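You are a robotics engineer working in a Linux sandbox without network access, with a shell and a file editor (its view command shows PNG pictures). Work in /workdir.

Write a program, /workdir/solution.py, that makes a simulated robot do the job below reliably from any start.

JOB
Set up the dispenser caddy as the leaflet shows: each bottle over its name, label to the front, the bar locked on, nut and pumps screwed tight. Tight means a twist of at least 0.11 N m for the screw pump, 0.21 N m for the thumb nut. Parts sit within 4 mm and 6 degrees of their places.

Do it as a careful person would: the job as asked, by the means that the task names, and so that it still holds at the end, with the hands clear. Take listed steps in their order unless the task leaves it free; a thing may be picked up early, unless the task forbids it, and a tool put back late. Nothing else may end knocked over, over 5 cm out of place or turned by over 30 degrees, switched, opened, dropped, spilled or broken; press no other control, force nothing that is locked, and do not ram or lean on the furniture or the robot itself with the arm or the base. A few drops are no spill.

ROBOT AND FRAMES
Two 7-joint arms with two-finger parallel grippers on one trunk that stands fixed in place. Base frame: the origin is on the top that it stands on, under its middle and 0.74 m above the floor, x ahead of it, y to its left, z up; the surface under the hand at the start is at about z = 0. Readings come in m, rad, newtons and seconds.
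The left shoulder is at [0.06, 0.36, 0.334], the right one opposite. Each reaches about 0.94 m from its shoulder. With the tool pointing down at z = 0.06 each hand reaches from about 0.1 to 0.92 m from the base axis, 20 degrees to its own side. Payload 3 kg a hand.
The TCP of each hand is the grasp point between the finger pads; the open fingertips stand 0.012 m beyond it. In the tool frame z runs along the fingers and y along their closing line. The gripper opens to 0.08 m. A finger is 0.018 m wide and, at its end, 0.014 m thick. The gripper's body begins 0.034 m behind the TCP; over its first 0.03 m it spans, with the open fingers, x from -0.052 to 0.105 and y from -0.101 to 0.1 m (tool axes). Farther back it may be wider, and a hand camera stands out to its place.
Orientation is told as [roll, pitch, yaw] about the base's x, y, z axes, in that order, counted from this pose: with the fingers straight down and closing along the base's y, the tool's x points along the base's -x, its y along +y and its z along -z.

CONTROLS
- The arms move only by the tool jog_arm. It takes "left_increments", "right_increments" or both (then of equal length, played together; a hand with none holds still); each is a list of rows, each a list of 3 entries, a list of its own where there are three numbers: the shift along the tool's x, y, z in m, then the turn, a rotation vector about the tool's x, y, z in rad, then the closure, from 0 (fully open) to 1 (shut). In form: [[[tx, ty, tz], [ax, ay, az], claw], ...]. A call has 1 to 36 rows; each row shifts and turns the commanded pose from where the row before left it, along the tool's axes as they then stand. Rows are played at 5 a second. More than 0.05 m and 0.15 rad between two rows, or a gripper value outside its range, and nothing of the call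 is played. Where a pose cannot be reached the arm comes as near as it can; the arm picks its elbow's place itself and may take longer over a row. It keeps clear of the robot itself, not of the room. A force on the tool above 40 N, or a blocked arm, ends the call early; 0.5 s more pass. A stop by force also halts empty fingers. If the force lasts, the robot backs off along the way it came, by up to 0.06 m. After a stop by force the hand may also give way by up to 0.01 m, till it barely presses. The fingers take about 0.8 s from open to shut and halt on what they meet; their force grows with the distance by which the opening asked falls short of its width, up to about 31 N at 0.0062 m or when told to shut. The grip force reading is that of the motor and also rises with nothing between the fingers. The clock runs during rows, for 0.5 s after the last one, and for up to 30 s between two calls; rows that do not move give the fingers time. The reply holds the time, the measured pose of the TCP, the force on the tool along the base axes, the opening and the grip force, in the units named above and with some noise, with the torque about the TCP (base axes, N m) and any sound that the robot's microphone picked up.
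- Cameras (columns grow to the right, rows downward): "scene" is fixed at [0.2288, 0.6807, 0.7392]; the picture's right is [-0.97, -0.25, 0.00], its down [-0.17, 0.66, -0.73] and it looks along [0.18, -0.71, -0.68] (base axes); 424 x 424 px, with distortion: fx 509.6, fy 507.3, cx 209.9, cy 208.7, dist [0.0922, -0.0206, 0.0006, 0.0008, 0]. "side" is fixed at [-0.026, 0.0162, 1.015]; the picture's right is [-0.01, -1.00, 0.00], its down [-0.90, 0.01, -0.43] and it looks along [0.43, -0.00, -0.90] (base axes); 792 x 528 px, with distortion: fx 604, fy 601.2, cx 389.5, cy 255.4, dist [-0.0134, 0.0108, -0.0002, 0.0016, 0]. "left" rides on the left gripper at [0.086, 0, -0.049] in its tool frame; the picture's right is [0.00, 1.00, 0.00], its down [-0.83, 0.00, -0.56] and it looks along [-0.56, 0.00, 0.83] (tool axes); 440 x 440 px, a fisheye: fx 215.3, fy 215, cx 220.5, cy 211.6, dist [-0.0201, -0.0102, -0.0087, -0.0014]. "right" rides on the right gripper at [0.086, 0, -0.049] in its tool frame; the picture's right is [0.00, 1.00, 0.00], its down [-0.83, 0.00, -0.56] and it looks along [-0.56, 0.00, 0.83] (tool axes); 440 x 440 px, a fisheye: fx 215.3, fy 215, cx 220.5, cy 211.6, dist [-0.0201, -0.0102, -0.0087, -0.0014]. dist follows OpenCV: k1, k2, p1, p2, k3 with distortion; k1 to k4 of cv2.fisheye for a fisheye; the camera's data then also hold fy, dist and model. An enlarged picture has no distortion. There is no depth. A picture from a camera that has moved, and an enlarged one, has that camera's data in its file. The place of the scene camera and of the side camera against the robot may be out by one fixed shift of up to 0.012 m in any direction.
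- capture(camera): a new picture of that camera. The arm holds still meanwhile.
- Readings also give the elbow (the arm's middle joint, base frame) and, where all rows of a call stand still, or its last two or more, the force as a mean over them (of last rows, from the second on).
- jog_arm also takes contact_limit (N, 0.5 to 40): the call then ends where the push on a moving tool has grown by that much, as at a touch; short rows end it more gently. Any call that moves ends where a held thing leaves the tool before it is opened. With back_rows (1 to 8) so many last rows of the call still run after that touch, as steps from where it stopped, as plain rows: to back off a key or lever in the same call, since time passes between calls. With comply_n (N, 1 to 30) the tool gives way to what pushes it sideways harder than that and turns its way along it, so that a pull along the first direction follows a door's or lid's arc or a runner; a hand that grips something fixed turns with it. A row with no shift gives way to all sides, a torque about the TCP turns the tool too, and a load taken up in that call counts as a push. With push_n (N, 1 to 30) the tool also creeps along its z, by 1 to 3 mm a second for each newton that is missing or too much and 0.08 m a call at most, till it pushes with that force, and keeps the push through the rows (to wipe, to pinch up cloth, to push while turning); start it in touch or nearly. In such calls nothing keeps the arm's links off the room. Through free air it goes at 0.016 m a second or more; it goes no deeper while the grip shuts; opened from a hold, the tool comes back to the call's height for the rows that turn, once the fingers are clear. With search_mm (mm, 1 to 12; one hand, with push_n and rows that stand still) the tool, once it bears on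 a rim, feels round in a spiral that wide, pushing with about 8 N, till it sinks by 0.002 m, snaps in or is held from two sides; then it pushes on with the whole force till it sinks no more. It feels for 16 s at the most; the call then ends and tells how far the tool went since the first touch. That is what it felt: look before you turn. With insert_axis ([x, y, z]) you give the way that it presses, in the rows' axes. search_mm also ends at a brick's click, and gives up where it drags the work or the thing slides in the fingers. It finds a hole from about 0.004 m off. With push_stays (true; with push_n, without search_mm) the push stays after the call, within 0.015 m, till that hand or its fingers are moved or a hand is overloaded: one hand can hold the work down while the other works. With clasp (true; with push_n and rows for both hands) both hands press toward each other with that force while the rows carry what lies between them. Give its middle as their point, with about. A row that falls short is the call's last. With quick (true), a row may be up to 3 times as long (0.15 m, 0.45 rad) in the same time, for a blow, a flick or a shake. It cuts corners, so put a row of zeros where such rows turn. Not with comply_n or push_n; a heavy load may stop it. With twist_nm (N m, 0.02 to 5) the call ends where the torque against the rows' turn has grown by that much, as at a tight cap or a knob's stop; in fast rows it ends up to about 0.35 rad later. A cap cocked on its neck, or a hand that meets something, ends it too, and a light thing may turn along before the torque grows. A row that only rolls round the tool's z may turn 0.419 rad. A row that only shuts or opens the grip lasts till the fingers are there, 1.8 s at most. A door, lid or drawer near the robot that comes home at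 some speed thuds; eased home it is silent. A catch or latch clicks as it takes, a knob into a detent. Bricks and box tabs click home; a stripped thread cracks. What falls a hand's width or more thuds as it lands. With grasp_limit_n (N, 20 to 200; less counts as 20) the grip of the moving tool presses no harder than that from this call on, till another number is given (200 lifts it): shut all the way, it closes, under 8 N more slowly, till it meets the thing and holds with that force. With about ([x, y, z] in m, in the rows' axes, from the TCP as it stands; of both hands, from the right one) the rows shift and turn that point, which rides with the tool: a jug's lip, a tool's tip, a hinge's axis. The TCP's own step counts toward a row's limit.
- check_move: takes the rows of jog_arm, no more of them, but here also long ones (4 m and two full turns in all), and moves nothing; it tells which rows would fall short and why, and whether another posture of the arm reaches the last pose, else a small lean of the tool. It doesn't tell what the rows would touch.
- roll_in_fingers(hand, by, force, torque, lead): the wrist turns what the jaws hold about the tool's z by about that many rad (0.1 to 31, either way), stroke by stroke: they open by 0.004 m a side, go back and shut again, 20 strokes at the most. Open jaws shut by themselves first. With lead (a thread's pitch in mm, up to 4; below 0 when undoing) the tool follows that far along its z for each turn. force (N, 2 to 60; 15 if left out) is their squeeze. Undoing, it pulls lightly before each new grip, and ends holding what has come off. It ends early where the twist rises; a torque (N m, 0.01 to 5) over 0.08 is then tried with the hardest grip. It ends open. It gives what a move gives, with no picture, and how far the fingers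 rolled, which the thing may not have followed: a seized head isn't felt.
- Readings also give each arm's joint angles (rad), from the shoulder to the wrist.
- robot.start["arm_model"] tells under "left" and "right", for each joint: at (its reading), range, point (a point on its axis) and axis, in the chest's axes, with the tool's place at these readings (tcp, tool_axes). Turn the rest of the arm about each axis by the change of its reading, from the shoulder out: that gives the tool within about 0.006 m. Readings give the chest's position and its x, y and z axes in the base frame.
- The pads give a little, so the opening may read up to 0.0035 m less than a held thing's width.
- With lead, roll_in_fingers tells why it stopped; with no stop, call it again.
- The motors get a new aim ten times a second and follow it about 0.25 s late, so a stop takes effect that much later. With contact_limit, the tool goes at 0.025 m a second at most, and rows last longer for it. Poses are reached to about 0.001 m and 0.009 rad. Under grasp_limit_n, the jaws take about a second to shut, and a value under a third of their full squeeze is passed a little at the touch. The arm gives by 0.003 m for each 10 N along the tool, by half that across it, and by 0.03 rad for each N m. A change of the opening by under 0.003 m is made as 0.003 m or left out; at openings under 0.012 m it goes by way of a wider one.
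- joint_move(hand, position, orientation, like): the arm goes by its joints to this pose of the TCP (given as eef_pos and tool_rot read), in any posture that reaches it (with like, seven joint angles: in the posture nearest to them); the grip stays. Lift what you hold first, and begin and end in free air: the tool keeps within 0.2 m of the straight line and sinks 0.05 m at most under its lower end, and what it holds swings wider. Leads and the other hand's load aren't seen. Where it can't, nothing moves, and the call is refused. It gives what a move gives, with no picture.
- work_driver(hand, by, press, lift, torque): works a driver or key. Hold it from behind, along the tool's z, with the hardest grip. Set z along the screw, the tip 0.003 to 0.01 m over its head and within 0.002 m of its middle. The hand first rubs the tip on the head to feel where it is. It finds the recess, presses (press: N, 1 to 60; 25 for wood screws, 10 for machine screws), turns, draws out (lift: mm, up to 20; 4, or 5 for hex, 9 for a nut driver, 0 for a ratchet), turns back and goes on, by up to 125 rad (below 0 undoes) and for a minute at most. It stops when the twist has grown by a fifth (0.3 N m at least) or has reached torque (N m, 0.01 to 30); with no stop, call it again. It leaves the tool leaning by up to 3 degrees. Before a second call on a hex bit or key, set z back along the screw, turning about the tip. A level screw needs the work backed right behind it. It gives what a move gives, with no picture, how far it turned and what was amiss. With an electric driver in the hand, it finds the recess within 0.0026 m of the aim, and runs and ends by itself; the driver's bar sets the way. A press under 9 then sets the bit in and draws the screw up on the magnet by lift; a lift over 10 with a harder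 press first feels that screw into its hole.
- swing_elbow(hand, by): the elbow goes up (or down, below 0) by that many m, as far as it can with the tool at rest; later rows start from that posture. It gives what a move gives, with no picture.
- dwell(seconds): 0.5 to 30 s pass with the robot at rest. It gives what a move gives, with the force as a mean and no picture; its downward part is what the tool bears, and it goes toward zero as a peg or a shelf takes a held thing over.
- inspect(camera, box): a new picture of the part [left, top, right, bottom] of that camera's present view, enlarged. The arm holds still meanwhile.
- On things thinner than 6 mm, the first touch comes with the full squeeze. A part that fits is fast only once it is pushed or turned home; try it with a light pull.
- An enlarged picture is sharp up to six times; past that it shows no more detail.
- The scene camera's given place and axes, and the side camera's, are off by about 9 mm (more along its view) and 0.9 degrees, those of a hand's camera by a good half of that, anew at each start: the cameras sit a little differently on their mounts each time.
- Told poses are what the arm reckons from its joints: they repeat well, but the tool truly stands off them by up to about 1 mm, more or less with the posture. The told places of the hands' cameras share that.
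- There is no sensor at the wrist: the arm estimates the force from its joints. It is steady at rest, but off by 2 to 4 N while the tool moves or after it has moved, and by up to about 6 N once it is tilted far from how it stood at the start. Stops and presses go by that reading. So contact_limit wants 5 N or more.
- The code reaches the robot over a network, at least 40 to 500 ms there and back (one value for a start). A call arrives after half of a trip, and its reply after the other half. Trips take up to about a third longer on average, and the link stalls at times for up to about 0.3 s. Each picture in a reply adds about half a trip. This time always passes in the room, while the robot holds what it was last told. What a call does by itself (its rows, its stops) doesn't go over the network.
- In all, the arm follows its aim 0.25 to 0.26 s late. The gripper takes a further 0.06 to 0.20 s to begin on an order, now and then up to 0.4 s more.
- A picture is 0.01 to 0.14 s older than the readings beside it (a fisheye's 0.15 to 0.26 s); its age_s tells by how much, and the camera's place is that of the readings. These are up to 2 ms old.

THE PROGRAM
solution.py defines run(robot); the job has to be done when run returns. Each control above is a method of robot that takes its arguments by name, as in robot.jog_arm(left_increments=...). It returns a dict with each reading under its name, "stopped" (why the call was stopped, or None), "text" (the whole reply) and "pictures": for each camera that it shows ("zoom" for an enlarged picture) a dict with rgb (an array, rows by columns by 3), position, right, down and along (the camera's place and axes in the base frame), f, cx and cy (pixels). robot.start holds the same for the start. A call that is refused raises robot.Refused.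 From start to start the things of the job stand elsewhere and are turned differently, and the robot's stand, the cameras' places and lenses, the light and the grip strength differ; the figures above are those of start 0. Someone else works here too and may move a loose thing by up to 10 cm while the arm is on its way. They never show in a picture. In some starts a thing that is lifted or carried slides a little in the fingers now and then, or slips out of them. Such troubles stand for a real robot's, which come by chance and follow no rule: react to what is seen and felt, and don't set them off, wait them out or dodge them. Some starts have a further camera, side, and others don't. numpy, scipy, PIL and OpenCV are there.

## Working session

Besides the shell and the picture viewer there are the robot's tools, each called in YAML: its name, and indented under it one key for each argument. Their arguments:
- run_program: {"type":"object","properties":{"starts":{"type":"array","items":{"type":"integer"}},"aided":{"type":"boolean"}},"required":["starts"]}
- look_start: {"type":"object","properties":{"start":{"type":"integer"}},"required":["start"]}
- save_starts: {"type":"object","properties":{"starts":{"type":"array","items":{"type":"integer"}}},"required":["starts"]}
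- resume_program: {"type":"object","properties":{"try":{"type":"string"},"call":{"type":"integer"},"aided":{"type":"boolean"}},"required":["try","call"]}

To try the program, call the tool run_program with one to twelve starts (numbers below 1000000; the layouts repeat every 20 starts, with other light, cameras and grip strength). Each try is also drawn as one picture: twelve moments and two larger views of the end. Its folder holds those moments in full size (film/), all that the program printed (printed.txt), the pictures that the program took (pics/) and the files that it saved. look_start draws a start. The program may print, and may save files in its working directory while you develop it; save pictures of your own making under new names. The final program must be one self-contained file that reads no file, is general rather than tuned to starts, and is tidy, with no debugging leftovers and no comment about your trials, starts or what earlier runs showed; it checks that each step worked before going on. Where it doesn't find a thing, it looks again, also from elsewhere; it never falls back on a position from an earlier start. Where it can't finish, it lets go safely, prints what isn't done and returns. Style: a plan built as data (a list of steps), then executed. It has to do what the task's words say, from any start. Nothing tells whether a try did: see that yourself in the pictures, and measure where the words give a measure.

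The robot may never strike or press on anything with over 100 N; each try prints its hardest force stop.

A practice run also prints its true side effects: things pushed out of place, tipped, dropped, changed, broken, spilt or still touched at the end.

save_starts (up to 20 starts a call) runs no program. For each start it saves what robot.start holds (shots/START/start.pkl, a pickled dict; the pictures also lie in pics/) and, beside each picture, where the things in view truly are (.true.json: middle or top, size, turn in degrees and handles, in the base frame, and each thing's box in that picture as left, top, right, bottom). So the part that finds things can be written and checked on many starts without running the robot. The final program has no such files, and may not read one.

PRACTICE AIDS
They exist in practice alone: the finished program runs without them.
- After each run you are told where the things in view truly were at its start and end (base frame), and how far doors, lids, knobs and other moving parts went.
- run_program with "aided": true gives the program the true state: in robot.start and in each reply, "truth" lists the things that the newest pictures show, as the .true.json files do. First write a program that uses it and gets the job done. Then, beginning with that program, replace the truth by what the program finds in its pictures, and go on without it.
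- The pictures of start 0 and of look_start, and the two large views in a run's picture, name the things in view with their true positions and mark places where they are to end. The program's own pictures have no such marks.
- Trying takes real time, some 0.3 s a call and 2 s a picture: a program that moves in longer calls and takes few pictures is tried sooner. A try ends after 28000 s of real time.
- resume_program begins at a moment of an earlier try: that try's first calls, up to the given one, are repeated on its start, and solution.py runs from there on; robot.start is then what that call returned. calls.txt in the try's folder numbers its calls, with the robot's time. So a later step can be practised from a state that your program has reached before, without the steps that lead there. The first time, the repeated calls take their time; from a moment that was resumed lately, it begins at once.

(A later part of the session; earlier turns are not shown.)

```bash
cd /workdir && cat src/a_geom.py src/b_models.py
```

```text
"""Set up the dispenser caddy: bottles, locking bar, thumb nut and pumps.

The hand cameras find each thing by its coloured silhouette and then place it by its edges.
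The job is a list of steps (PLAN, at the end); every step is checked before the next begins.
Lengths are in metres, angles in radians, poses are 4 x 4 matrices.
"""
import heapq
import itertools
from dataclasses import dataclass, field, replace
from functools import cached_property, lru_cache, partial

import cv2
import numpy as np
from scipy.optimize import least_squares
from scipy.spatial import ConvexHull
from scipy.spatial.transform import Rotation

# ------------------------------------------------------------------- poses

X, Y, Z = np.eye(3)
TURN = 2 * np.pi
HALF, QUARTER = TURN / 2, TURN / 4
DOWN = np.diag([-1.0, 1.0, -1.0])


def rotation(vector):
    return cv2.Rodrigues(np.array(vector, float))[0]


def rotation_vector(matrix):
    return Rotation.from_matrix(matrix).as_rotvec()


def frame(position=(0, 0, 0), axes=None):
    pose = np.eye(4)
    pose[:3, 3] = position
    if axes is not None:
        pose[:3, :3] = axes
    return pose


def spin(vector):
    return frame(axes=rotation(vector))


def standing(position, yaw):
    return frame(position, rotation(yaw * Z))


def inverse(pose):
    return frame(-pose[:3, :3].T @ pose[:3, 3], pose[:3, :3].T)


def apply(pose, points):
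    return np.asarray(points, float) @ pose[:3, :3].T + pose[:3, 3]


def shifted(pose, offset):
    return frame(pose[:3, 3] + offset, pose[:3, :3])


def nudged(pose, step, pivot):
    """The pose turned by step[3:] about a pivot and shifted by step[:3], in base axes."""
    turn = rotation(step[3:])
    return frame(pivot + turn @ (pose[:3, 3] - pivot) + step[:3], turn @ pose[:3, :3])


def step_between(a, b, pivot):
    """The step that nudges pose a into pose b."""
    change = b @ inverse(a)
    return np.r_[apply(change, pivot) - pivot, rotation_vector(change[:3, :3])]


def separation(a, b):
    """Distance and angle between two poses."""
    step = step_between(a, b, a[:3, 3])
    return np.linalg.norm(step[:3]), np.linalg.norm(step[3:])


def between(a, b, length, angle):
    """Poses on the straight way from a (left out) to b, at most this length and angle apart."""
    step = step_between(a, b, a[:3, 3])
    count = int(max(np.linalg.norm(step[:3]) / length, np.linalg.norm(step[3:]) / angle)) + 1
    return [nudged(a, step * (i + 1) / count, a[:3, 3]) for i in range(count)]


def along_path(poses, length, angle):
    return [pose for a, b in zip(poses, poses[1:]) for pose in between(a, b, length, angle)]


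def wrap(angle):
    return (angle + HALF) % TURN - HALF


def heading(vector):
    return np.arctan2(vector[1], vector[0])


def compass(angle):
    return np.array([np.cos(angle), np.sin(angle), 0.0])


def angles(count):
    return np.arange(count) * TURN / count


def tilt_of(pose):
    return np.arccos(np.clip(pose[2, 2], -1, 1))


def turn_onto(a, b):
    """The shortest rotation vector that takes one direction to another."""
    axis = np.cross(a, b)
    return unit(axis) * np.arctan2(np.linalg.norm(axis), a @ b)


def unit(vector):
    return vector / (np.linalg.norm(vector, axis=-1, keepdims=True) + 1e-12)


# ------------------------------------------------------------------ shapes


def edge_samples(a, b, one_face, other_face):
    """Rows of point, direction and the normals of the two faces, about every 3 mm of an edge."""
    count = int(np.linalg.norm(b - a) / 0.003 + 0.6) or 1
    share = (np.arange(count)[:, None] + 0.5) / count
    return np.hstack([a + share * (b - a), np.tile(np.r_[unit(b - a), one_face, other_face], (count, 1))])


class Solid:
    """A convex body: the hull of some corners."""

    def __init__(self, corners, colour=None):
        self.corners, self.colour = np.array(corners, float), colour
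        self.hull = ConvexHull(self.corners)
        planes = np.unique(self.hull.equations.round(6) + 0.0, axis=0)
        self.normals, self.offsets = planes[:, :3], planes[:, 3]
        self.middle = self.corners.mean(0)
        self.radius = np.linalg.norm(self.corners - self.middle, axis=1).max()

    def moved(self, pose):
        return Solid(apply(pose, self.corners), self.colour)

    def distance(self, points):
        """At most the true distance of each point; below zero inside."""
        return (self.normals @ points.T + self.offsets[:, None]).max(0)

    def entry(self, eye, rays, margin):
        """How far each unit ray runs until it enters the body, grown by a margin."""
        depth = np.full(len(rays), np.inf)
        towards = self.middle - eye
        near = np.flatnonzero(towards @ towards - (rays @ towards) ** 2 < (self.radius + 2 * abs(margin)) ** 2)
        rate = rays[near] @ self.normals.T + 1e-12
        crossing = (margin - self.normals @ eye - self.offsets) / rate
        enter = np.where(rate < 0, crossing, -np.inf).max(1)
        leave = np.where(rate > 0, crossing, np.inf).min(1)
        depth[near] = np.where((enter < leave) & (enter > 0), enter, np.inf)
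        return depth

    def edges(self):
        normals = self.hull.equations[:, :3]
        for face, (corners, neighbours) in enumerate(zip(self.hull.simplices, self.hull.neighbors)):
            for k, other in enumerate(neighbours):
                if other > face and normals[face] @ normals[other] < 0.9999:
                    yield edge_samples(*self.corners[np.delete(corners, k)], normals[face], normals[other])

    def skin(self, spacing):
        points = []
        for triangle in self.corners[self.hull.simplices]:
            count = int(np.linalg.norm(triangle - triangle[[1, 2, 0]], axis=1).max() / spacing) + 1
            i, j = np.triu_indices(count + 1)
            points.append(np.c_[i, j - i, count - j] / count @ triangle)
        points = np.vstack([self.corners] + points)
        return points[np.unique((points / spacing).round(), axis=0, return_index=True)[1]]


def box(xs, ys, zs, colour=None, bevel=0.0):
    """A cuboid; each extent is a pair, or a single number for a half width."""
    low, high = np.array([extent if np.ndim(extent) else (-extent, extent) for extent in (xs, ys, zs)]).T
    signs = np.array(list(itertools.product((-1, 1), repeat=3)))
    corners = [(low + high) / 2 + signs * ((high - low) / 2 - bevel * (1 - axis)) for axis in np.eye(3)]
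    return Solid(np.unique(np.vstack(corners), axis=0), colour)


def ring(radius, z, x=0.0, sides=24):
    return np.array([(x, 0, z) + radius * compass(angle) for angle in angles(sides)])


def lathe(profile, colour=None, x=0.0, sides=24):
    """A round body about an upright axis, from pairs of radius and height."""
    return Solid(np.vstack([ring(radius, z, x, sides) for radius, z in profile]), colour)


def rod(radius, bottom, top, colour=None, x=0.0, sides=24):
    return lathe([(radius, bottom), (radius, top)], colour, x, sides)


class Shape:
    """Solids, the rims of their openings (corners and facing, along z) and holes that one can see through.

    A turned shape looks the same from all round its z.
    """

    def __init__(self, solids, rims=(), holes=(), spacing=0.004, turned=False):
        self.solids, self.rims, self.holes, self.spacing, self.turned = solids, rims, holes, spacing, turned
        self.corners = np.vstack([solid.corners for solid in self.solids])
        self.low, self.high = self.corners.min(0), self.corners.max(0)
        self.middle = (self.low + self.high) / 2 * Z
        self.radius = np.linalg.norm(self.corners - self.middle, axis=1).max()
        self.colours = list(dict.fromkeys(solid.colour for solid in self.solids))

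    def joined(self, other, pose):
        """This shape with another fixed to it; what ends up deep inside is left out."""
        solids = [solid.moved(pose) for solid in other.solids]
        rims = [(apply(pose, corners), pose[:3, :3] @ facing) for corners, facing in other.rims]
        return Shape(self.solids + [s for s in solids if self.distance(s.middle[None]) > -0.015], [*self.rims, *rims])

    @cached_property
    def skin(self):
        points = np.vstack([solid.skin(self.spacing) for solid in self.solids])
        for corners, facing in self.rims:
            points = points[Solid(np.vstack([corners + 0.001 * facing, corners - 0.01 * facing])).distance(points) > 0]
        return points

    @cached_property
    def edge_table(self):
        rims = [edge_samples(corners[i - 1], corners[i], facing, 0 * Z)
                for corners, facing in self.rims for i in range(len(corners))]
        return np.vstack(rims + [edge for solid in self.solids for edge in solid.edges()])

    def distance(self, points):
        return np.min([solid.distance(points) for solid in self.solids], 0)

    def entry(self, eye, rays, margin):
        return np.min([solid.entry(eye, rays, margin) for solid in self.solids], 0)

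    def edges(self, eye):
        """Points and directions of the edges that an eye sees, and which of them are outlines."""
        points, along, one_face, other_face = np.split(self.edge_table, 4, axis=1)
        one, other = [np.sum((eye - points) * face, 1) > 0 for face in (one_face, other_face)]
        outline = one != other
        index = np.flatnonzero(outline | one & (np.sum(one_face * other_face, 1) < 0.85))
        depth = np.linalg.norm(points[index] - eye, axis=1)
        index = index[self.entry(eye, unit(points[index] - eye), -0.0002) > depth]
        return points[index], along[index], outline[index]


@dataclass(eq=False)
class Thing:
    shape: Shape
    pose: np.ndarray = None

    @property
    def middle(self):
        return apply(self.pose, self.shape.middle)

    @property
    def corners(self):
        return apply(self.pose, self.shape.corners)

    def entry(self, eye, rays, margin):
        return self.shape.entry(apply(inverse(self.pose), eye), rays @ self.pose[:3, :3], margin)


def lowest(shape, pose):
    return apply(pose, shape.corners)[:, 2].min()


def unhidden(eye, points, things, margin=-0.0003):
    rays, depth = unit(points - eye), np.linalg.norm(points - eye, axis=1)
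    seen = np.ones(len(points), bool)
    for thing in things:
        seen[seen] = thing.entry(eye, rays[seen], margin) > depth[seen]
    return seen


# ------------------------------------------------------------------ models
# Each thing stands on its own z = 0; x runs along the caddy towards the post, -y is the front.

POCKETS = {'shampoo': -0.096, 'conditioner': -0.026, 'body wash': 0.044}
POST = 0.112
POCKET_FLOOR, CADDY_TOP, POST_TOP, BAR_TOP, STUD_TOP = 0.008, 0.024, 0.098, 0.104, 0.118
BAR_MIDDLE = 0.003
NUT_LOOSE, NUT_PITCH = 0.111, 0.00125
COLLAR_TIGHT, COLLAR_LOOSE, COLLAR_PITCH = 0.108, 0.114, 0.003
TUBE = 0.078
STAND_HOLES, STAND_TOP = (-0.065, 0.0, 0.065), 0.094
LABEL, LETTERED = ((-0.017, 0.017), (0.029, 0.066)), 0.012
BOTTLE_HALF = 0.023
REST_TOP = 0.012
PUMP_ROLL = 1.17
FINGER_ROOM = 0.011
SHOULDERS = {'left': np.array([0.06, 0.36, 0.334]), 'right': np.array([0.06, -0.36, 0.334])}
CAMERA, CAMERA_SLANT = np.array([0.086, 0, -0.049]), 0.597


def square(half, z, x):
    return np.array([(x + i * half, j * half, z) for i, j in ((-1, -1), (1, -1), (1, 1), (-1, 1))])


def caddy_shape():
    stud = lathe([(0.0039, POST_TOP), (0.0039, STUD_TOP - 0.001), (0.003, STUD_TOP)], 'brass', POST, 16)
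    return Shape([box(0.13, 0.034, (0, CADDY_TOP), 'dark'), rod(0.008, CADDY_TOP, POST_TOP, 'brass', POST), stud],
                 [(square(0.0245, CADDY_TOP, x), Z) for x in POCKETS.values()])


def bottle_shape(colour):
    """The upright faces of a white bottle take on the colour of the table: they count as pale."""
    return Shape([box(BOTTLE_HALF, BOTTLE_HALF, (0, 0.090), 'pale' if colour == 'white' else colour, 0.0015),
                  lathe([(0.011, 0.090), (0.0114, 0.110), (0.0103, 0.112)], colour)], [(ring(0.0088, 0.112), Z)])


def bar_shape():
    holes = [(0.013, x - BAR_MIDDLE) for x in POCKETS.values()] + [(0.0048, POST - BAR_MIDDLE)]
    return Shape([box(0.123, 0.019, (0, 0.006), 'brass')],
                 [(ring(radius, z, x), facing) for radius, x in holes for z, facing in ((0, -Z), (0.006, Z))],
                 [ring(radius - 0.001, 0.003, x) for radius, x in holes])


def nut_shape():
    wheel = lathe([(0.014, 0.007), (0.0148, 0.008), (0.0148, 0.020), (0.014, 0.021)], 'brass')
    return Shape([wheel, rod(0.009, 0, 0.007, 'brass')], [(ring(0.0045, 0), -Z)], turned=True)


def pump_shape():
    """Its z = 0 is the underside of the collar."""
    head = lathe([(0.0085, 0.029), (0.0091, 0.030), (0.0091, 0.0395), (0.0082, 0.041)], 'brass')
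    spout = [apply(frame((0, -y, z), rotation((QUARTER + slant) * X)), ring(0.003, 0, sides=12))
             for y, z, slant in ((0.008, 0.0357, 0), (0.0247, 0.0357, 0), (0.0271, 0.0349, 0.63), (0.0291, 0.031, 1.26))]
    return Shape([rod(0.0146, 0, 0.0187, 'brass'), rod(0.004, 0.0187, 0.029, 'brass', sides=12), head,
                  Solid(np.vstack(spout[:2]), 'brass'), Solid(np.vstack(spout[1:]), 'brass'),
                  rod(0.0025, -TUBE, 0, 'white', sides=12)], spacing=0.003)


def stand_shape():
    walls = [box(xs, 0.024, (0.008, 0.086), 'wood') for xs in ((-0.095, -0.086), (0.086, 0.095))]
    return Shape([box(0.095, 0.045, (0, 0.008), 'wood'), box(0.095, 0.024, (0.086, STAND_TOP), 'wood')] + walls,
                 [(ring(0.004, STAND_TOP, x, 12), Z) for x in STAND_HOLES])


def rest_shape():
    ends = [box(xs, 0.026, (0, 0.012), 'wood') for xs in ((-0.0745, -0.0665), (0.0665, 0.0745))]
    return Shape([box(0.0665, 0.004, (0, 0.012), 'wood')] + ends)


def leaflet_shape():
    outline = ((-0.096, 0), (0.089, 0.265), (0.096, 0))
    return Shape([Solid([(x, y, z) for x in (-0.21, 0.21) for y, z in outline], 'print')], spacing=0.01)


@lru_cache(None)
def hand_shape(millimetres):
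    """The gripper at an opening, in the tool's frame."""
    solids = [box(0.021, 0.101, (-0.055, -0.034)), box(0.032, 0.103, (-0.108, -0.048)),
              box((-0.052, -0.03), 0.03, (-0.092, -0.046)), box((0.074, 0.106), 0.015, (-0.078, -0.04)),
              box((0.03, 0.09), 0.009, (-0.13, -0.066)), rod(0.052, -0.26, -0.105, sides=12)]
    for side in (-1, 1):
        def slab(half, inner, outer, z):
            return [(x, side * (millimetres / 2000 + y), z) for x in (-half, half) for y in (inner, outer)]
        solids += [Solid(slab(0.009, 0, 0.014, 0.012) + slab(0.009, 0, 0.015, -0.007)),
                   Solid(slab(0.0095, 0.007, 0.016, -0.004) + slab(0.0105, 0.017, 0.032, -0.022)),
                   Solid(slab(0.0105, 0.011, 0.032, -0.022) + slab(0.0105, 0.011, 0.034, -0.036))]
    return Shape(solids)


def hand_at(pose, opening):
    return Thing(hand_shape(round(opening * 1000)), pose)


def limb(a, b, radius):
    return Thing(Shape([rod(radius, 0, np.linalg.norm(b - a), sides=8)]), frame(a, rotation(turn_onto(Z, b - a))))


def robot_body():
    """The feet of both arms and the mast between them."""
    foot = Shape([rod(0.07, 0, 0.42, sides=12), box((-0.155, 0.04), 0.095, (0, 0.11))], spacing=0.012)
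    mast = Shape([rod(0.055, 0, 0.04, sides=12), box((-0.04, 0.045), 0.035, (0, 0.7))], spacing=0.008)
    return [Thing(foot, frame(shoulder * (1, 1, 0))) for shoulder in SHOULDERS.values()] + [Thing(mast, frame())]


@dataclass(eq=False)
class Item(Thing):
    """A thing on the table, with what is known about finding and handling it."""
    name: str = ''
    rests: tuple = (frame(),)   # the poses in which it rests, but for their place and yaw
    twins: tuple = ()           # changes of its pose that are hard to tell from afar
    same: tuple = (frame(),)    # changes of its pose that leave its shape as it is
    spots: tuple = ()           # points at which it can be gripped
    sides: int = 0              # how many ways round its z the fingers can close on it
    girth: float = 0.0          # its width between the fingers then
    length: float = 0.0         # the length, up from its z = 0, over which it can also be pinched end to end
    goals: tuple = ()           # the places in which it is to end
    tries: list = field(default_factory=list)   # the arms and poses with which it has been reached for

    def width(self, grasp):
        return self.length if abs(grasp[2, 1]) > 0.7 else self.girth

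    def opening(self, grasp):
        return self.width(grasp) + FINGER_ROOM

    def drift(self, pose):
        """How far its parts are from where another pose has them."""
        return np.linalg.norm(apply(pose, self.shape.corners) - self.corners, axis=1).max()

    def tried(self, arm, hand):
        return sum(other is arm and np.dot(separation(pose, hand), (1, 0.1)) < 0.04 for other, pose in self.tries)


def lying(shape, roll=0.0, slope=0.0):
    """The pose of a shape on the table, its z along -y."""
    pose = spin((QUARTER - slope) * X) @ spin(roll * Z)
    return shifted(pose, -lowest(shape, pose) * Z)


def overturned(shape):
    return frame(shape.high[2] * Z, rotation(HALF * X))


def make_bottle(name, colour):
    shape = bottle_shape(colour)
    return Item(shape, name=name + ' bottle', rests=(frame(), lying(shape)), same=[spin(a * Z) for a in angles(4)],
                spots=[0.085 * Z, 0.07 * Z], sides=4, girth=2 * BOTTLE_HALF)


def make_bar():
    shape = bar_shape()
    return Item(shape, name='bar', rests=(frame(), frame(REST_TOP * Z)), same=(frame(), overturned(shape)),
                twins=[frame(z * Z) @ spin(a * Z) for z in (0, -REST_TOP, REST_TOP) for a in (0, HALF)][1:],
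                spots=[np.array([x, 0, 0.004]) for x in (0.006, -0.064, 0.075)], sides=2, girth=0.038)


def make_nut():
    shape = nut_shape()
    rests = frame(), overturned(shape), lying(shape), lying(shape, slope=-TURN / 24), lying(shape, slope=0.63)
    return Item(shape, name='nut', rests=rests, twins=[overturned(shape)], same=[spin(a * Z) for a in angles(12)],
                spots=[0.0145 * Z, 0.0075 * Z], sides=12, girth=0.03)


def make_pump():
    shape = pump_shape()
    return Item(shape, name='pump', rests=[lying(shape, roll) for roll in (-PUMP_ROLL, PUMP_ROLL)],
                twins=[spin(a * Z) for a in angles(8)[1:]], spots=[0.016 * Z, 0.01 * Z], sides=12, girth=0.0295, length=0.041)
```

```bash
cd /workdir/dev && export OMP_NUM_THREADS=1; (timeout 500 python3 d1.py 19 > /tmp/a.txt 2>&1 & timeout 500 python3 d1.py 7 0 > /tmp/b.txt 2>&1; wait); cat /tmp/a.txt /tmp/b.txt | cut -c1-400
```

```text
 DIAG nut [ 0.21 -0.26  0.  ] z [0. 0. 1.] x [-0.21 -0.98  0.  ] ways [[0.0, 0.0, 0.03], [0.0, 0.0, 0.04], [0.0, 0.0, 0.06], [0.02, 0.0, 0.04], [0.02, 0.01, 0.04]] gap 0.04 stand [ 0.35 -0.32  0.  ] [ 0.26 -0.97  0.  ] caddy [ 0.35 -0.02  0.  ] [-0.36 -0.93  0.  ]
  holds {'l0fit': 80, 'l15fit': 160, 'l30fit': 160, 'l45fit': 122, 'r45fit': 135, 'r30fit': 75, 'r45ok': 1}
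   places 4 {'rroute': 2, 'rfits': 1}
   places 32 {'rfits': 14, 'rikplace': 1, 'rroute': 2}
   places 768 {'rfits': 74}
19 TROUBLE screw the nut tight: there is no way to take the nut and put it down 32s calls 129 wall 0.22 sham:l30>cadd30 cond:r15>cadd15 body:l0>cadd0 bar:l0>cadd0
 DIAG pump [ 0.22 -0.5   0.01] z [-0.82  0.57  0.  ] x [-0.22 -0.32  0.92] ways [[0.0, 0.0, 0.04], [-0.02, 0.01, 0.04], [0.02, -0.01, 0.04], [0.02, 0.0, 0.04], [0.02, 0.01, 0.04]] gap 0.02203958149300833 stand [ 0.27 -0.36  0.  ] [ 0. -1.  0.] caddy [ 0.34 -0.05  0.  ] [ 0.14 -0.99  0.  ]
  holds {'l45fit': 3, 'l52fit': 16, 'l41fit': 16, 'l33fit': 16, 'r45fit': 35, 'r30fit': 54, 'r15fit': 16, 'r52fit': 48, 'r41fit': 47, 'r33fit': 34, 'r45ok': 1}
   places 1 {}
   places 36 {}
   places 64 {'rfits': 13, 'rok': 3}
7 TROUBLE screw a pump tight on the: there is no way to take the pump and put it down 23s calls 357 wall 0.13 sham:l45>cadd45 cond:r15>cadd15 body:r0>cadd0 bar:l15>cadd15 nut:r45>cadd45r pump:r45>cadd45rllll pump:r45>cadd45rrrrr
 DIAG pump [ 0.4  -0.14  0.01] z [-0.18  0.98  0.  ] x [-0.38 -0.07 -0.92] ways [[0.0, 0.0, 0.04], [-0.0, 0.02, 0.04], [-0.01, 0.02, 0.04], [-0.02, 0.01, 0.04], [-0.02, 0.0, 0.04]] gap 0.0009027180479729874 stand [ 0.44 -0.24  0.  ] [ 0.1  -0.99  0.  ] caddy [0.43 0.07 0.  ] [ 0.12 -0.99  0.  ]
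  holds {'l45fit': 20, 'l30fit': 36, 'l15fit': 20, 'l0fit': 10, 'l52fit': 46, 'l41fit': 32, 'l33fit': 32, 'r52fit': 48, 'r41fit': 32, 'r33fit': 32, 'r30fit': 36, 'r45fit': 20, 'r15fit': 20, 'r0fit': 10}
   places 1 {}
   places 36 {}
   places 64 {}
0 TROUBLE screw a pump tight on the: there is no way to take the pump and put it down 28s calls 371 wall 0.08 sham:l0>cadd0 cond:r30>cadd30 body:l0>cadd0 bar:l0>cadd0 nut:l15>cadd15l pump:r0>cadd0rllll pump:r30>pump60 pump:r0>cadd0rllll
```

```bash
cd /workdir && cat src/c_vision.py src/d_find.py
```

```text
# ---------------------------------------------------------------- pictures

# Each material is a line through colours: red and blue against green, and brightness,
# all as logarithms and counted from the colour of the table.
PALETTE = {
    'table': [(0.01, -0.02, -0.8), (0, 0, -0.2), (-0.01, 0.015, 0.25)],
    'dark': [(-0.03, 0.10, -1.9), (-0.045, 0.13, -0.6)],
    'white': [(-0.04, 0.07, -0.3), (-0.06, 0.10, 0.1), (-0.09, 0.16, 0.45)],
    'green': [(-0.2, -0.1, -0.9), (-0.5, -0.1, -1.2), (-0.3, 0.04, -0.55), (-0.19, 0.15, 0.0)],
    'brown': [(0.3, -0.2, -1.9), (0.42, -0.45, -1.2), (0.27, -0.15, -0.75), (0.18, 0.02, -0.5), (0.04, 0.14, -0.05)],
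    'wood': [(0.11, -0.08, -0.1), (0.17, -0.22, -0.55), (0.16, -0.27, -1.1)],
    'brass': [(0.16, -0.62, -0.9), (0.08, -0.42, -0.3), (0.03, -0.33, 0.35), (-0.1, -0.15, 0.6), (-0.12, 0.15, 0.85)],
}
COLOUR_SPREAD = np.array([0.035, 0.045, 0.2], np.float32)
TABLE_POINTS = np.array([(x, y, 0) for x in np.arange(0.12, 0.5, 0.008) for y in np.arange(-0.52, 0.62, 0.008)])


def classify(colours):
    """For each material, how likely each colour belongs to it."""
    colours, distances = colours / COLOUR_SPREAD, []
    for line in PALETTE.values():
        line, pieces = np.array(line, np.float32) / COLOUR_SPREAD, []
        for a, b in zip(line, line[1:]):
            share = np.clip((colours - a) @ (b - a) / ((b - a) @ (b - a)), 0, 1)
            pieces.append(np.linalg.norm(colours - a - share[..., None] * (b - a), axis=-1))
        distances.append(np.min(pieces, 0))
    odds = np.exp(-2 * (distances - np.min(distances, 0)))
    likely = dict(zip(PALETTE, odds / odds.sum(0)))
    likely['brown'] = likely['brown'] + 0.8 * likely['wood']
    likely['pale'] = likely['white'] + 0.87 * likely['table']
    likely['print'] = 1 - likely['table']
    return likely


def sample(image, pixels):
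    pixels = pixels.astype(np.float32)
    return cv2.remap(image, pixels[..., 0], pixels[..., 1], cv2.INTER_LINEAR, borderMode=cv2.BORDER_REPLICATE)


class Camera:
    """How a hand's camera truly sits against its told pose, and the colours that it has shown for the table."""

    def __init__(self):
        self.error, self.table = np.eye(4), []


class View:
    """A picture with its camera. Screens are parts of the robot in its way; detail is an enlarged part of it."""

    def __init__(self, picture, camera, screens):
        self.rgb = np.asarray(picture['rgb'], np.float32)
        axes = np.c_[picture['right'], picture['down'], picture['along']]
        self.told = frame(picture['position'], Rotation.from_matrix(axes).as_matrix())
        self.focal = np.array([picture['f'], picture.get('fy', picture['f'])], float)
        self.centre = np.array([picture['cx'], picture['cy']], float)
        self.size = np.array(self.rgb.shape[1::-1])
        self.fisheye = picture['dist'] if picture.get('model') == 'fisheye' else None
        self.camera, self.screens, self.detail = camera, screens, None

    @property
    def pose(self):
        return self.told @ self.camera.error

    @property
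    def eye(self):
        return self.pose[:3, 3]

    @cached_property
    def smooth(self):
        return cv2.GaussianBlur(np.log(self.rgb + 30), (0, 0), 0.7)

    @cached_property
    def materials(self):
        logs = np.log(cv2.GaussianBlur(self.rgb, (0, 0), 0.7) + 6)
        colours = np.dstack([logs[..., 0] - logs[..., 1], logs[..., 2] - logs[..., 1], logs.mean(2)])
        points = TABLE_POINTS[self.sees(TABLE_POINTS)]
        if len(points) > 500:
            table = sample(colours, self.project(points)[None])[0]
            alike = np.abs(table[:, :2] - np.median(table[:, :2], 0)).sum(1)
            self.camera.table.append(np.median(table[alike <= np.median(alike)], 0))
        return classify(colours - np.median(self.camera.table, 0))

    def pixels(self, local):
        """Pixels of points in the camera's frame."""
        off = np.hypot(local[..., 0], local[..., 1]) + 1e-12
        if self.fisheye is None:
            bent = off / np.maximum(local[..., 2], 1e-4)
        else:
            angle = np.minimum(np.arctan2(off, local[..., 2]), 1.3)
            bent = angle * (1 + sum(k * angle ** (2 * i + 2) for i, k in enumerate(self.fisheye)))
        return self.centre + self.focal * local[..., :2] * (bent / off)[..., None]

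    def project(self, points):
        return self.pixels(apply(inverse(self.pose), points))

    def shows(self, pixels):
        inside = ((pixels >= 3) & (pixels <= self.size - 4)).all(-1)
        if self.fisheye is not None:
            inside &= np.linalg.norm(pixels - self.centre, axis=-1) < self.size[0] / 2 - 5
        return inside

    def sees(self, points, things=()):
        """Which points are in the picture and behind neither these things nor the robot."""
        return (self.shows(self.project(points)) & unhidden(self.eye, points, things)
                & unhidden(self.eye, points, self.screens, 0.001))


# ------------------------------------------------------------- silhouettes


class Window:
    """A small pinhole picture of a ball of space: what each pixel gains if a new thing explains it.

    A pixel gains 1 where it has the new thing's colour and nothing known accounts for that, and
    loses 1 where it shows the table or a known thing that the new thing would have to hide.
    """

    def __init__(self, view, scene, colours, centre=None, radius=np.inf, size=112):
        axes, half = view.pose[:3, :3], 1.55
        distance = 0.4 if centre is None else np.linalg.norm(centre - view.eye)
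        if distance > 1.3 * radius:
            forward = unit(centre - view.eye)
            right = unit(np.cross(axes[:, 1], forward))
            axes, half = np.c_[right, np.cross(forward, right), forward], radius / np.sqrt(distance ** 2 - radius ** 2)
        self.pose, self.size, self.focal = frame(view.eye, axes), size, size / 2 / half
        line = (np.arange(size) - (size - 1) / 2) / self.focal
        local = unit(np.dstack(np.meshgrid(line, line) + (np.ones((size, size)),)))
        self.rays = local @ axes.T
        pixels = view.pixels(self.rays @ view.pose[:3, :3])
        seen = {name: sample(image, pixels) for name, image in view.materials.items()}
        explained, self.depth = self.explain(seen, scene, view.screens)
        inside = np.clip((view.size[0] / 2 - 5 - np.linalg.norm(pixels - view.centre, axis=-1)) / 25, 0, 1)
        inside[[0, -1]] = inside[:, [0, -1]] = 0
        self.seen = np.dstack([seen[colour] for colour in colours])
        self.fresh = (self.seen - explained[..., None]) * inside[..., None]
        self.area = local[..., 2] ** 3 * 0.3 * distance / self.focal ** 2 * inside
        self.limit = np.where(self.fresh > 0, np.inf, self.depth[..., None])

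    def explain(self, seen, scene, screens):
        """How well the known scene accounts for each pixel, and the depth of the thing that does."""
        eye, rays = self.pose[:3, 3], self.rays.reshape(-1, 3)
        ground = eye - rays * eye[2] / np.minimum(rays[:, 2:], -1e-3)
        explained = np.where(scene.on_table(ground), seen['table'].ravel(), 1.0)
        depth = np.full(len(rays), np.inf)
        for thing in scene.things + screens:
            own_eye, own_rays = apply(inverse(thing.pose), eye), rays @ thing.pose[:3, :3]
            for solid in thing.shape.solids:
                entry = solid.entry(own_eye, own_rays, 0.001 if solid.colour else 0.002)
                hit = entry < np.inf
                fits = seen[solid.colour].ravel()[hit] if solid.colour not in (None, 'print') else 1.0
                explained[hit] = np.maximum(explained[hit], fits)
                depth[hit] = np.minimum(depth[hit], entry[hit])
        return explained.reshape(self.size, -1), depth.reshape(self.size, -1)

    def project(self, points):
        local = apply(inverse(self.pose), points)
        return (self.size - 1) / 2 + self.focal * local[..., :2] / np.maximum(local[..., 2:], 0.004)

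    def paint(self, shape, pose):
        """The shape's silhouette: rows, columns and layers of colour, and the depth at each."""
        eye, patches = apply(inverse(pose), self.pose[:3, 3]), []
        for depth, solid in sorted(((np.linalg.norm(s.middle - eye), s) for s in shape.solids), key=lambda r: -r[0]):
            depth += 0.5 * solid.radius
            patches.append((solid.corners, (depth, shape.colours.index(solid.colour))))
            if solid.colour == 'pale':
                heights = solid.corners @ pose[2, :3]
                patches.append((solid.corners[heights > heights.max() - 0.006], (depth, shape.colours.index('white'))))
        patches += [(hole, (0, 0)) for hole in shape.holes]
        pixels = (3 * self.project(apply(pose, np.vstack([patch[0] for patch in patches])))).round().astype(np.int32)
        fine, first = np.zeros((3 * self.size, 3 * self.size, 2), np.float32), 0
        for corners, paint in patches:
            cv2.fillConvexPoly(fine, cv2.convexHull(pixels[first:first + len(corners)]), paint)
            first += len(corners)
        canvas = fine[::3, ::3]
        rows, columns = np.nonzero(canvas[..., 0] > 0)
        depths, layers = canvas[rows, columns].T
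        return (rows, columns, layers.astype(int)), depths

    def tally(self, shape, pose):
        """Over the part of a silhouette that is not hidden: the gain, the area of the right colour, the whole area."""
        spot, depths = self.paint(shape, pose)
        area = self.area[spot[:2]] * (depths < self.limit[spot])
        return area @ self.fresh[spot], area @ self.seen[spot], area.sum()


def seeds(shape, rests, views, scene, count=20000):
    """Promising poses: ways to rest (any way at all, if none are given) laid on pixels of the shape's colour."""
    random = np.random.default_rng(0)
    marks = [(point, shape.colours.index(solid.colour)) for solid in shape.solids for point in solid.skin(shape.spacing)]
    points, layers = map(np.array, zip(*[marks[i] for i in random.permutation(len(marks))[:48]]))
    windows = [Window(view, scene, shape.colours, size=400) for view in views]
    spots = [window.rays[(window.fresh[..., 0] > 0.5) & (window.rays[..., 2] < -0.2)] for window in windows]
    spots = np.vstack([np.c_[rays, np.tile(view.eye, (len(rays), 1))] for rays, view in zip(spots, views)])
    if not len(spots):
        return []
    weight = -spots[:, 2] ** 3
    rays, eyes = np.split(spots[random.choice(len(spots), count, p=weight / weight.sum())], 2, axis=1)
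    anchors = random.choice(points[layers == 0], count)
    if rests:
        ways = np.array(rests)[random.integers(len(rests), size=count)]
        axes = Rotation.from_rotvec(random.uniform(0, TURN, (count, 1)) * Z).as_matrix() @ ways[:, :3, :3]
        anchors = np.einsum('nij,nj->ni', axes, anchors)
        heights = anchors[:, 2] + ways[:, 2, 3]
    else:
        axes = Rotation.from_quat(random.normal(size=(count, 4))).as_matrix()
        anchors = np.einsum('nij,nj->ni', axes, anchors)
        heights = random.uniform(0, 0.14, count)
    origins = eyes + rays * ((heights - eyes[:, 2]) / rays[:, 2])[:, None] - anchors
    placed = np.einsum('nij,kj->nki', axes, points) + origins[:, None]
    score = np.where(scene.on_table(origins) & (placed[..., 2].min(1) > -0.004), 0.0, -np.inf)
    for window in windows:
        pixels = np.clip(window.project(placed).round().astype(int), 0, window.size - 1)
        spot = pixels[..., 1], pixels[..., 0], layers
        shown = np.linalg.norm(placed - window.pose[:3, 3], axis=2) + 0.01 < window.limit[spot]
        score += (window.fresh[spot] * shown).mean(1)
    chosen = []
    for i in np.argsort(-score)[:600]:
        if score[i] > 0 and all(np.abs(placed[i] - placed[k]).max() > 0.006 + 0.15 * shape.radius for k in chosen):
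            chosen.append(i)
    return [frame(origins[i], axes[i]) for i in chosen[:40]]


# ------------------------------------------------------------------- edges

MODEL_ERROR = 0.0003


def visible_edges(view, thing, scene):
    """The edges that a view shows: pixels, normals, which are outlines, and how a step of the thing moves them."""
    points, along, outline = thing.shape.edges(apply(inverse(thing.pose), view.eye))
    points, along = apply(thing.pose, points), along @ thing.pose[:3, :3].T
    keep = view.sees(points, scene.things) & (np.abs(np.sum(unit(points - view.eye) * along, 1)) < 0.96)
    points, pixels = points[keep], view.project(points[keep])
    normals = unit(view.project(points + 1e-4 * along[keep]) - pixels)[:, ::-1] * [-1, 1]
    slope = np.array([np.sum((view.project(points + 1e-6 * axis) - pixels) * normals, 1) for axis in np.eye(3)]).T / 1e-6
    return pixels, normals, outline[keep], np.c_[slope, np.cross(points - thing.middle, slope)]


def edges_across(view, pixels, normals, reach):
    """For each half pixel along the normals: its offset, and the contrast where there is an edge."""
    offsets = np.arange(-reach - 1, reach + 1.25, 0.5)
    line = pixels[:, None] + offsets[None, :, None] * normals[:, None]
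    tangents = (normals[:, ::-1] * [1, -1])[:, None]
    profile = np.mean([sample(view.smooth, line + k * tangents) for k in (-2, -1, 0, 1, 2)], 0)
    contrast = np.linalg.norm(profile[:, 2:] - profile[:, :-2], axis=2)
    before, here, after = contrast[:, :-2], contrast[:, 1:-1], contrast[:, 2:]
    exact = offsets[2:-2] + 0.25 * np.clip((after - before) / np.maximum(2 * here - before - after, 1e-6), -1, 1)
    return exact, np.where((here >= before) & (here > after), here, 0)


def clarity(contrast):
    return np.clip((contrast - 0.015) / 0.06, 0, 1)


def scan_edges(thing, views, scene, freedom):
    """Move a thing within its freedom to where the most of its outline lies near edges."""
    scans, reach = [], 40
    for view in views:
        pixels, normals, outline, jacobian = visible_edges(view, thing, scene)
        chosen = np.flatnonzero(outline)[::1 + outline.sum() // 150]
        if len(chosen) > 2:
            edges = clarity(edges_across(view, pixels[chosen], normals[chosen], reach)[1])
            scans.append((edges.astype(np.float32), jacobian[chosen] @ freedom))
    random, best = np.random.default_rng(0), np.zeros((1, 6))
    for scale in (0.7, 0.4, 0.25, 0.15, 0.08) if scans else ():
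        trials = np.vstack([best, best[random.integers(len(best), size=500)] + scale * random.normal(size=(500, 6))])
        trials, hits = trials * freedom.any(0), []
        for edges, jacobian in scans:
            spread = 1.2 + 0.5 * scale * np.median(np.linalg.norm(jacobian, axis=1))
            nearness = np.exp(-0.5 * (np.arange(-int(3 * spread), int(3 * spread) + 1) / spread) ** 2)
            near = np.minimum(cv2.filter2D(edges, -1, nearness[None], borderType=cv2.BORDER_CONSTANT), 1)
            near[:, [0, -1]] = 0
            columns = np.clip(2 * (trials @ jacobian.T + reach) + 0.5, 0, 4 * reach).astype(int)
            hits.append(near[np.arange(len(near)), columns])
        best = trials[np.argsort(0.03 * np.sum(trials ** 2, 1) - np.hstack(hits).mean(1))[:30]]
    thing.pose = nudged(thing.pose, freedom @ best[0], thing.middle)


def fit_edges(thing, views, scene, freedom):
    """Move a thing within its freedom onto the edges in the views.

    Returns the share of its outline that was found, and the information on its six coordinates.
    """
    start, views = thing.pose, views + [view.detail for view in views if view.detail]
    scan_edges(thing, views, scene, freedom)
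    for reach, crease_weight in ((3, 0), (2.5, 0.3), (2, 0.3), (2, 0.3)):
        information, pull, found = np.zeros((6, 6)), np.zeros(6), [np.zeros(3)]
        for view in views:
            pixels, normals, outline, jacobian = visible_edges(view, thing, scene)
            if len(pixels) > 2:
                variance = 5 * (1 + np.sum((MODEL_ERROR * jacobian[:, :3]) ** 2, 1))
                offsets, contrast = edges_across(view, pixels, normals, reach)
                merit = contrast / (contrast + 0.1) * np.exp(-0.7 * (offsets / reach) ** 2)
                likeliest = np.arange(len(pixels)), merit.argmax(1)
                offset, clear = offsets[likeliest], clarity(contrast[likeliest])
                weight = clear * np.where(outline, 1, crease_weight) / (1 + (2 * offset / reach) ** 2) ** 2 / variance
                information += jacobian.T @ (jacobian * weight[:, None])
                pull += jacobian.T @ (weight * offset)
                found.append((clear * np.exp(-0.5 * (offset / 1.2) ** 2))[outline])
        drift = np.linalg.pinv(freedom) @ step_between(start, thing.pose, apply(start, thing.shape.middle))
        step = freedom @ np.linalg.solve(freedom.T @ information @ freedom + np.eye(6), freedom.T @ pull - drift)
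        thing.pose = nudged(thing.pose, step, thing.middle)
    return np.concatenate(found).mean(), information


# ---------------------------------------------------------- finding things


def freedom(shift, turn, axes=np.eye(3)):
    """How far a thing may be off along and about some axes; a single number counts for all three."""
    return np.kron(np.eye(2), axes) * np.r_[np.ones(3) * shift, np.ones(3) * turn]


RESTING = freedom((0.005, 0.005, 0), (0, 0, 0.15))
LOOSE = freedom(0.005, 0.15)
SEATED = freedom((0.0007, 0.0007, 0), (0, 0, 0.02))
THREADED = freedom((0.0007, 0.0007, 0.003), (0, 0, 0.2))


@dataclass
class Scene:
    """The things that there are, and where the table ends; walls stand at its right and back."""
    members: list
    left: float = 0.85
    right: float = -0.85
    back: float = 0.78

    @property
    def things(self):
        return [thing for thing in self.members if thing.pose is not None]

    def without(self, *things):
        return replace(self, members=[thing for thing in self.members if thing not in things])

    def on_table(self, points, margin=0.0):
        x, y = points[..., 0], points[..., 1]
        return (x > margin - 0.04) & (x < self.back - margin) & (y > self.right + margin) & (y < self.left - margin)

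    def find_sides(self, views):
        xs, ys = np.arange(0.2, 0.45, 0.004), np.arange(-0.85, 0.85, 0.004)
        grid = np.stack(np.meshgrid(xs, ys, 0, indexing='ij'), -1)[:, :, 0]
        votes = np.zeros(grid.shape[:2])
        for view in views:
            seen = view.sees(grid.reshape(-1, 3), self.things).reshape(votes.shape)
            votes += seen * (sample(view.materials['table'], view.project(grid)) - 0.55)
        across = np.cumsum(votes.sum(0))
        self.right, self.left = ys[across.argmin()], ys[across.argmax()]


@dataclass
class Fit:
    pose: np.ndarray = None
    score: float = 0.0      # what the picture gains by the thing
    support: float = -1.0   # the same per area: from 1 down to -1, where its place is plainly empty
    match: float = 0.0      # the share of its silhouette that has the right colour
    outline: float = 0.0    # the share of its outline that lies on edges
    information: np.ndarray = None

    @property
    def merit(self):
        return self.score * (0.2 + self.outline)

    @property
    def fair(self):
        """Enough to believe in a thing wherever it turns up."""
        return self.support > 0.1 and self.outline > 0.33

    @property
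    def present(self):
        """Enough to believe in a thing that was expected here."""
        return self.fair or self.outline > 0.38 and self.match * self.outline > 0.22

    @property
    def good(self):
        return self.match > 0.65 and self.outline > 0.52


class Evidence:
    """What some views say about a shape near a place."""

    def __init__(self, shape, centre, views, scene, reach=0.03):
        self.shape, self.centre, self.views, self.scene = shape, centre, views, scene
        size = 96 if shape.radius < 0.08 else 176
        self.windows = [Window(view, scene, shape.colours, centre, shape.radius + reach, size) for view in views]

    def rate(self, pose):
        score, right, area = np.sum([window.tally(self.shape, pose) for window in self.windows], 0)
        return Fit(pose, score, score / (area + 5e-5), (right + 3e-5) / (area + 5e-5))

    def climb(self, pose, play, rounds=14):
        """Improve a silhouette by random steps that shrink; the columns of play span the first steps."""
        random, best = np.random.default_rng(0), self.rate(pose)
        for scale in np.geomspace(1, 0.1, rounds):
            for step in scale * random.normal(size=(16, 6)) * (random.random((16, 6)) < 0.6) @ play.T:
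                trial = self.rate(nudged(best.pose, step, apply(best.pose, self.shape.middle)))
                best = trial if trial.score > best.score else best
        return best

    def sharpen(self, pose, play):
        """Fit the shape by its edges."""
        thing = Thing(self.shape, pose)
        outline, information = fit_edges(thing, self.views, self.scene, play)
        if self.shape.turned:
            thing.pose = frame(thing.pose[:3, 3], rotation(turn_onto(pose[:3, 2], thing.pose[:3, 2])) @ pose[:3, :3])
        return replace(self.rate(thing.pose), outline=outline, information=information)

    def settle(self, pose, play):
        """Fit the shape, which is about at a pose: by its edges alone, and by its silhouette first."""
        fits = [self.sharpen(start, play) for start in (pose, self.climb(pose, play, 8).pose)]
        return max(fits, key=lambda fit: fit.outline + 0.15 * fit.support - 8 * separation(pose, fit.pose)[0])

    def follow(self, pose, plays):
        """Fit the shape with the least of some ever wider plays that it needs."""
        best = self.sharpen(pose, plays[0])
        for play in plays[1:]:
            if best.outline < 0.75:
                best = max(best, self.settle(pose, play), key=lambda fit: fit.outline + 0.15 * fit.match + 0.06 * (fit is best))
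        return best


def evidence_on(item, views, scene):
    return Evidence(item.shape, item.middle, views, scene.without(item))


def best_of(item, poses, views, scene, play):
    """The fits of the most promising of some poses of an item, and of its twins."""
    known, rated, near_by = [], [], 0.01 + 0.3 * item.shape.radius
    for pose in poses:
        middle = apply(pose, item.shape.middle)
        near = [evidence for evidence in known if np.linalg.norm(evidence.centre - middle) < near_by]
        if not near and len(known) < 6:
            known.append(Evidence(item.shape, middle, views, scene, near_by + 0.025))
            near = known[-1:]
        if near:
            rated.append((near[0].rate(pose), near[0]))
    if not rated:
        return []
    for keep, rounds in ((12, 4), (3, 12)):
        rated.sort(key=lambda pair: -pair[0].score)
        rated = [(evidence.climb(fit.pose, play, rounds), evidence) for fit, evidence in rated[:keep]]
    best, evidence = max(rated, key=lambda pair: pair[0].score)
    twins = [best.pose @ twin for twin in item.twins]
    twins = [evidence.climb(pose, play, 4) for pose in twins if lowest(item.shape, pose) > -0.008]
    return [evidence.settle(fit.pose, play) for fit in [best] + sorted(twins, key=lambda fit: -fit.score)[:3]]


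def locate(item, hints, views, scene):
    """The best fit of an item: as hinted by poses and their play, resting anywhere, or else in any pose at all."""
    def searches():
        yield from hints
        yield seeds(item.shape, item.rests, views, scene), RESTING
        if item.spots:
            yield seeds(item.shape, [], views, scene), LOOSE

    best = Fit()
    for poses, play in searches():
        for fit in best_of(item, poses, views, scene, play):
            doubted = play is LOOSE and (fit.outline < best.outline + 0.05 or lowest(item.shape, fit.pose) < -0.002)
            if fit.merit > best.merit and not doubted:
                best = fit
        if best.good:
            break
    if item.spots and best.pose is not None:
        free = Evidence(item.shape, apply(best.pose, item.shape.middle), views, scene).settle(best.pose, LOOSE)
        if (free.outline > best.outline + 0.08 and lowest(item.shape, free.pose) > -0.002
                and np.dot(separation(free.pose, best.pose), (1, 0.03)) > 0.003):
            return free
    return best


def label_faces(bottle):
    """For each face of a bottle: a grid of points where a label would be, and the way that the face looks."""
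    grid = np.stack(np.meshgrid(np.arange(*LABEL[0], 0.0004), -BOTTLE_HALF, np.arange(*LABEL[1], 0.0004)), -1)[0]
    return [(apply(bottle.pose @ turn, grid), -(bottle.pose @ turn)[:3, 1]) for turn in bottle.same]


def lettering(face, view, scene):
    """How strongly a face is patterned, or None where the view does not show it well."""
    grid, outward = face
    seen = view.detail.sees(grid[::4, ::4].reshape(-1, 3), scene.things)
    if seen.mean() < 0.97 or outward @ unit(view.eye - grid.mean((0, 1))) < 0.3:
        return None
    patch = np.log(sample(view.detail.rgb.mean(2), view.detail.project(grid)) + 20)
    return np.abs(cv2.GaussianBlur(patch, (0, 0), 2) - cv2.GaussianBlur(patch, (0, 0), 7))[6:-6, 6:-6].mean()


def read_label(bottle, views, scene):
    """Turn a bottle's pose so that its front is the labelled face; returns whether that face is known."""
    patterns = []
    for face in label_faces(bottle):
        seen = [value for value in (lettering(face, view, scene) for view in views) if value is not None]
        patterns.append(max(seen, default=LETTERED))
    bottle.pose = bottle.pose @ bottle.same[np.argmax(patterns)]
    return max(patterns) > LETTERED or patterns.count(LETTERED) == 1


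def calibrate(camera, item, views, scene):
    """Correct a camera's mount until its views agree on where an item stands; returns how far they still differ."""
    def unpack(values):
        return nudged(frame(), values[:6], 0 * Z), nudged(start, np.r_[values[6:8], 0, 0, 0, values[8]], start[:3, 3])

    def misfits(values):
        error, pose = unpack(values)
        return [step_between(pose, told @ error @ seen, apply(pose, item.shape.middle)) for told, seen, _ in sightings]

    def residuals(values):
        weighted = [weight @ misfit for (_, _, weight), misfit in zip(sightings, misfits(values))]
        return np.concatenate(weighted + [values[:6] / np.repeat((0.005, 0.01), 3)])

    for play in [RESTING] + [freedom(0.004, 0.02)] * 3 + [freedom(0.002, 0.015)] * 2:
        start, sightings = item.pose, []
        for view in views:
            fit = evidence_on(item, [view], scene).settle(start, play)
            doubt = np.linalg.inv(fit.information + np.eye(6)) + np.diag(np.repeat((0.0005, 0.003), 3) ** 2)
            if play is RESTING:
                doubt += np.diag(np.repeat((0.002, 0.03), 3) ** 2)
            sightings.append((view.told, inverse(view.pose) @ fit.pose, np.linalg.inv(np.linalg.cholesky(doubt))))
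        values = least_squares(residuals, np.zeros(9), x_scale=0.01, loss='soft_l1').x
        camera.error, item.pose = unpack(values)
    return max(np.linalg.norm(misfit[:3]) for misfit in misfits(values))
```

```bash
cd /workdir && grep -n -B6 -A8 "## trouble" runs/028_start9/log.txt | cut -c1-330 | head -90
```

```text
3-[  21    26   45]  locate caddy v4 s0.6 m0.73 o0.73 sc208 [368.5 -20.7   0. ] y-118 t0.0 err[-1.5  1.3  0. ] dy-0 T0
4-[  21    26   59]  locate pump stand v4 s0.6 m0.71 o0.56 sc204 [ 386.9 -323.1   -0. ] y-63 t0.0 err[ 1.9 -0.1 -0. ] dy4 T0
5-[  21    26   70]  locate shampoo bottle v4 s0.7 m0.83 o0.65 sc57 [313.1 295.1  -0. ] y-76 t0.0 err[-1.9  2.1 -0. ] dy2 T0
6-[  21    26   79]  locate conditioner bottle v4 s0.7 m0.82 o0.74 sc62 [180.7 169.3  -0. ] y-37 t0.0 err[-0.3  2.3 -0. ] dy3 T0
7-[  21    26   84]  locate body wash bottle v4 s0.5 m0.89 o0.65 sc50 [270.4 198.3   0. ] y-105 t0.0 err[-0.6  3.3  0. ] dy5 T0
8-[  56    88  122] calibrate 2.27 [ 1.8 -6.8  3.2] [9.1 1.8 2.9] [369.1 -23.3   0. ] y-118 t0.0 err[-0.9 -1.3  0. ] dy0 T0
9:[  56    88  122] ## trouble: the views of the right camera do not agree
10-[  73   118  137] table 0.666 -0.658 0.704
11-[ 108   157  172] calibrate 0.78 [ 0.6 -7.3  5.1] [6.1 8.5 3.4] [369.6 -22.3   0. ] y-118 t0.0 err[-0.4 -0.3  0. ] dy0 T0
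12-[ 147   212  211] calibrate 0.84 [-2.3  1.3  5.2] [ 1.7 -0.4  0.1] [371.1 -22.6   0. ] y-118 t0.0 err[ 1.1 -0.6  0. ] dy0 T0
13-[ 147   212  211] table 0.662 -0.65 0.703
14-[ 147   212  224]  locate bar v4 s0.9 m0.90 o0.83 sc135 [167.3 -71.1  12. ] y-61 t0.0 err[-3.7 -0.1 -0. ] dy0 T0
15-[ 147   212  232]  locate pump v4 s0.7 m0.85 o0.73 sc19 [ 357.  -263.2   94. ] y-75 t0.0 err[-2.4  0.5 -0.5] dy0 T0
16-[ 147   212  238]  locate pump v4 s0.7 m0.84 o0.73 sc16 [ 382.5 -322.    94. ] y-67 t0.0 err[-1.5  0.6 -0.5] dy0 T0
17-[ 147   212  241]  locate pump v4 s0.6 m0.82 o0.76 sc13 [ 408.3 -379.6   94. ] y-57 t0.0 err[-0.9  1.6 -0.5] dy2 T0
--
73-[ 389   583  574]  locate bar v2 s0.9 m0.95 o0.81 sc131 [367.8 -24.2  98. ] y-117 t0.0 err[-0.2 -0.2  0. ] dy-0 T0
74-[ 389   583  574] ## done: lay the bar over the necks and the stud
75-[ 400   594  583]  locate nut v2 s0.8 m0.84 o0.70 sc10 [ 162.3 -229.4    0. ] y-60 t0.0 err[ 1.3 -0.4 -0.5] dy52 T0
76-[ 405   602  590] PICK nut left spot[-4.1  2.4 22.7] z[ 0.43 -0.25 -0.87] x[-0.75  0.43 -0.5 ] out [ 0.  0. 30.]
77-[ 414   615  597]  refit nut s0.9 m0.88 o0.51 d [ 0.2 -0.6  0. ] [0. 0. 0.] [ 162.5 -230.     0. ] y-60 t0.0 err[ 1.5 -1.  -0.5] dy52 T0
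78-[ 422   626  607]    > jog_arm l [0.1625, -0.2257, 0.0525] [-1.2, 0.8, -1.0] stops so far: 1 | stopped in row 1 (left hand): the arm was blocked (arm near the other arm); the commanded pose is now the measured one
79:[ 422   627  607] ## trouble: the left arm was stopped: stopped in row 1 (left hand): the arm was blocked (arm near the other arm); the commanded pose is now the measured one
80-[ 423   627  612]    > jog_arm l [0.1629, -0.2255, 0.1029] [0.8, 1.0, -0.9] stops so far: 2 | stopped in row 12 (left hand): the arm was blocked (arm near the other arm); the commanded pose is now the measured one
81-[ 424   631  614]    > jog_arm l [0.2224, -0.2255, 0.1309] [-0.5, 1.1, -0.5] stops so far: 2
82-[ 425   632  614] REFUSED joint_move it found no way there; nothing moved
83-[ 426   632  618]    > jog_arm l [0.2231, -0.2254, 0.1295] [0.4, 1.7, -2.0] stops so far: 2
84-[ 427   635  618] REFUSED joint_move it found no way there; nothing moved
85-[ 428   635  625]    > jog_arm l [0.4099, -0.0882, 0.1986] [-0.9, 1.1, -1.4] stops so far: 2
86-[ 429   640  627]    > joint_move l [0.49, 0.1628, 0.2713] [-0.4, 0.2, -1.2] stops so far: 2
87-[ 430   642  629]    > joint_move l [0.3996, 0.4197, 0.3598] [0.5, 1.2, -0.8] stops so far: 2
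```

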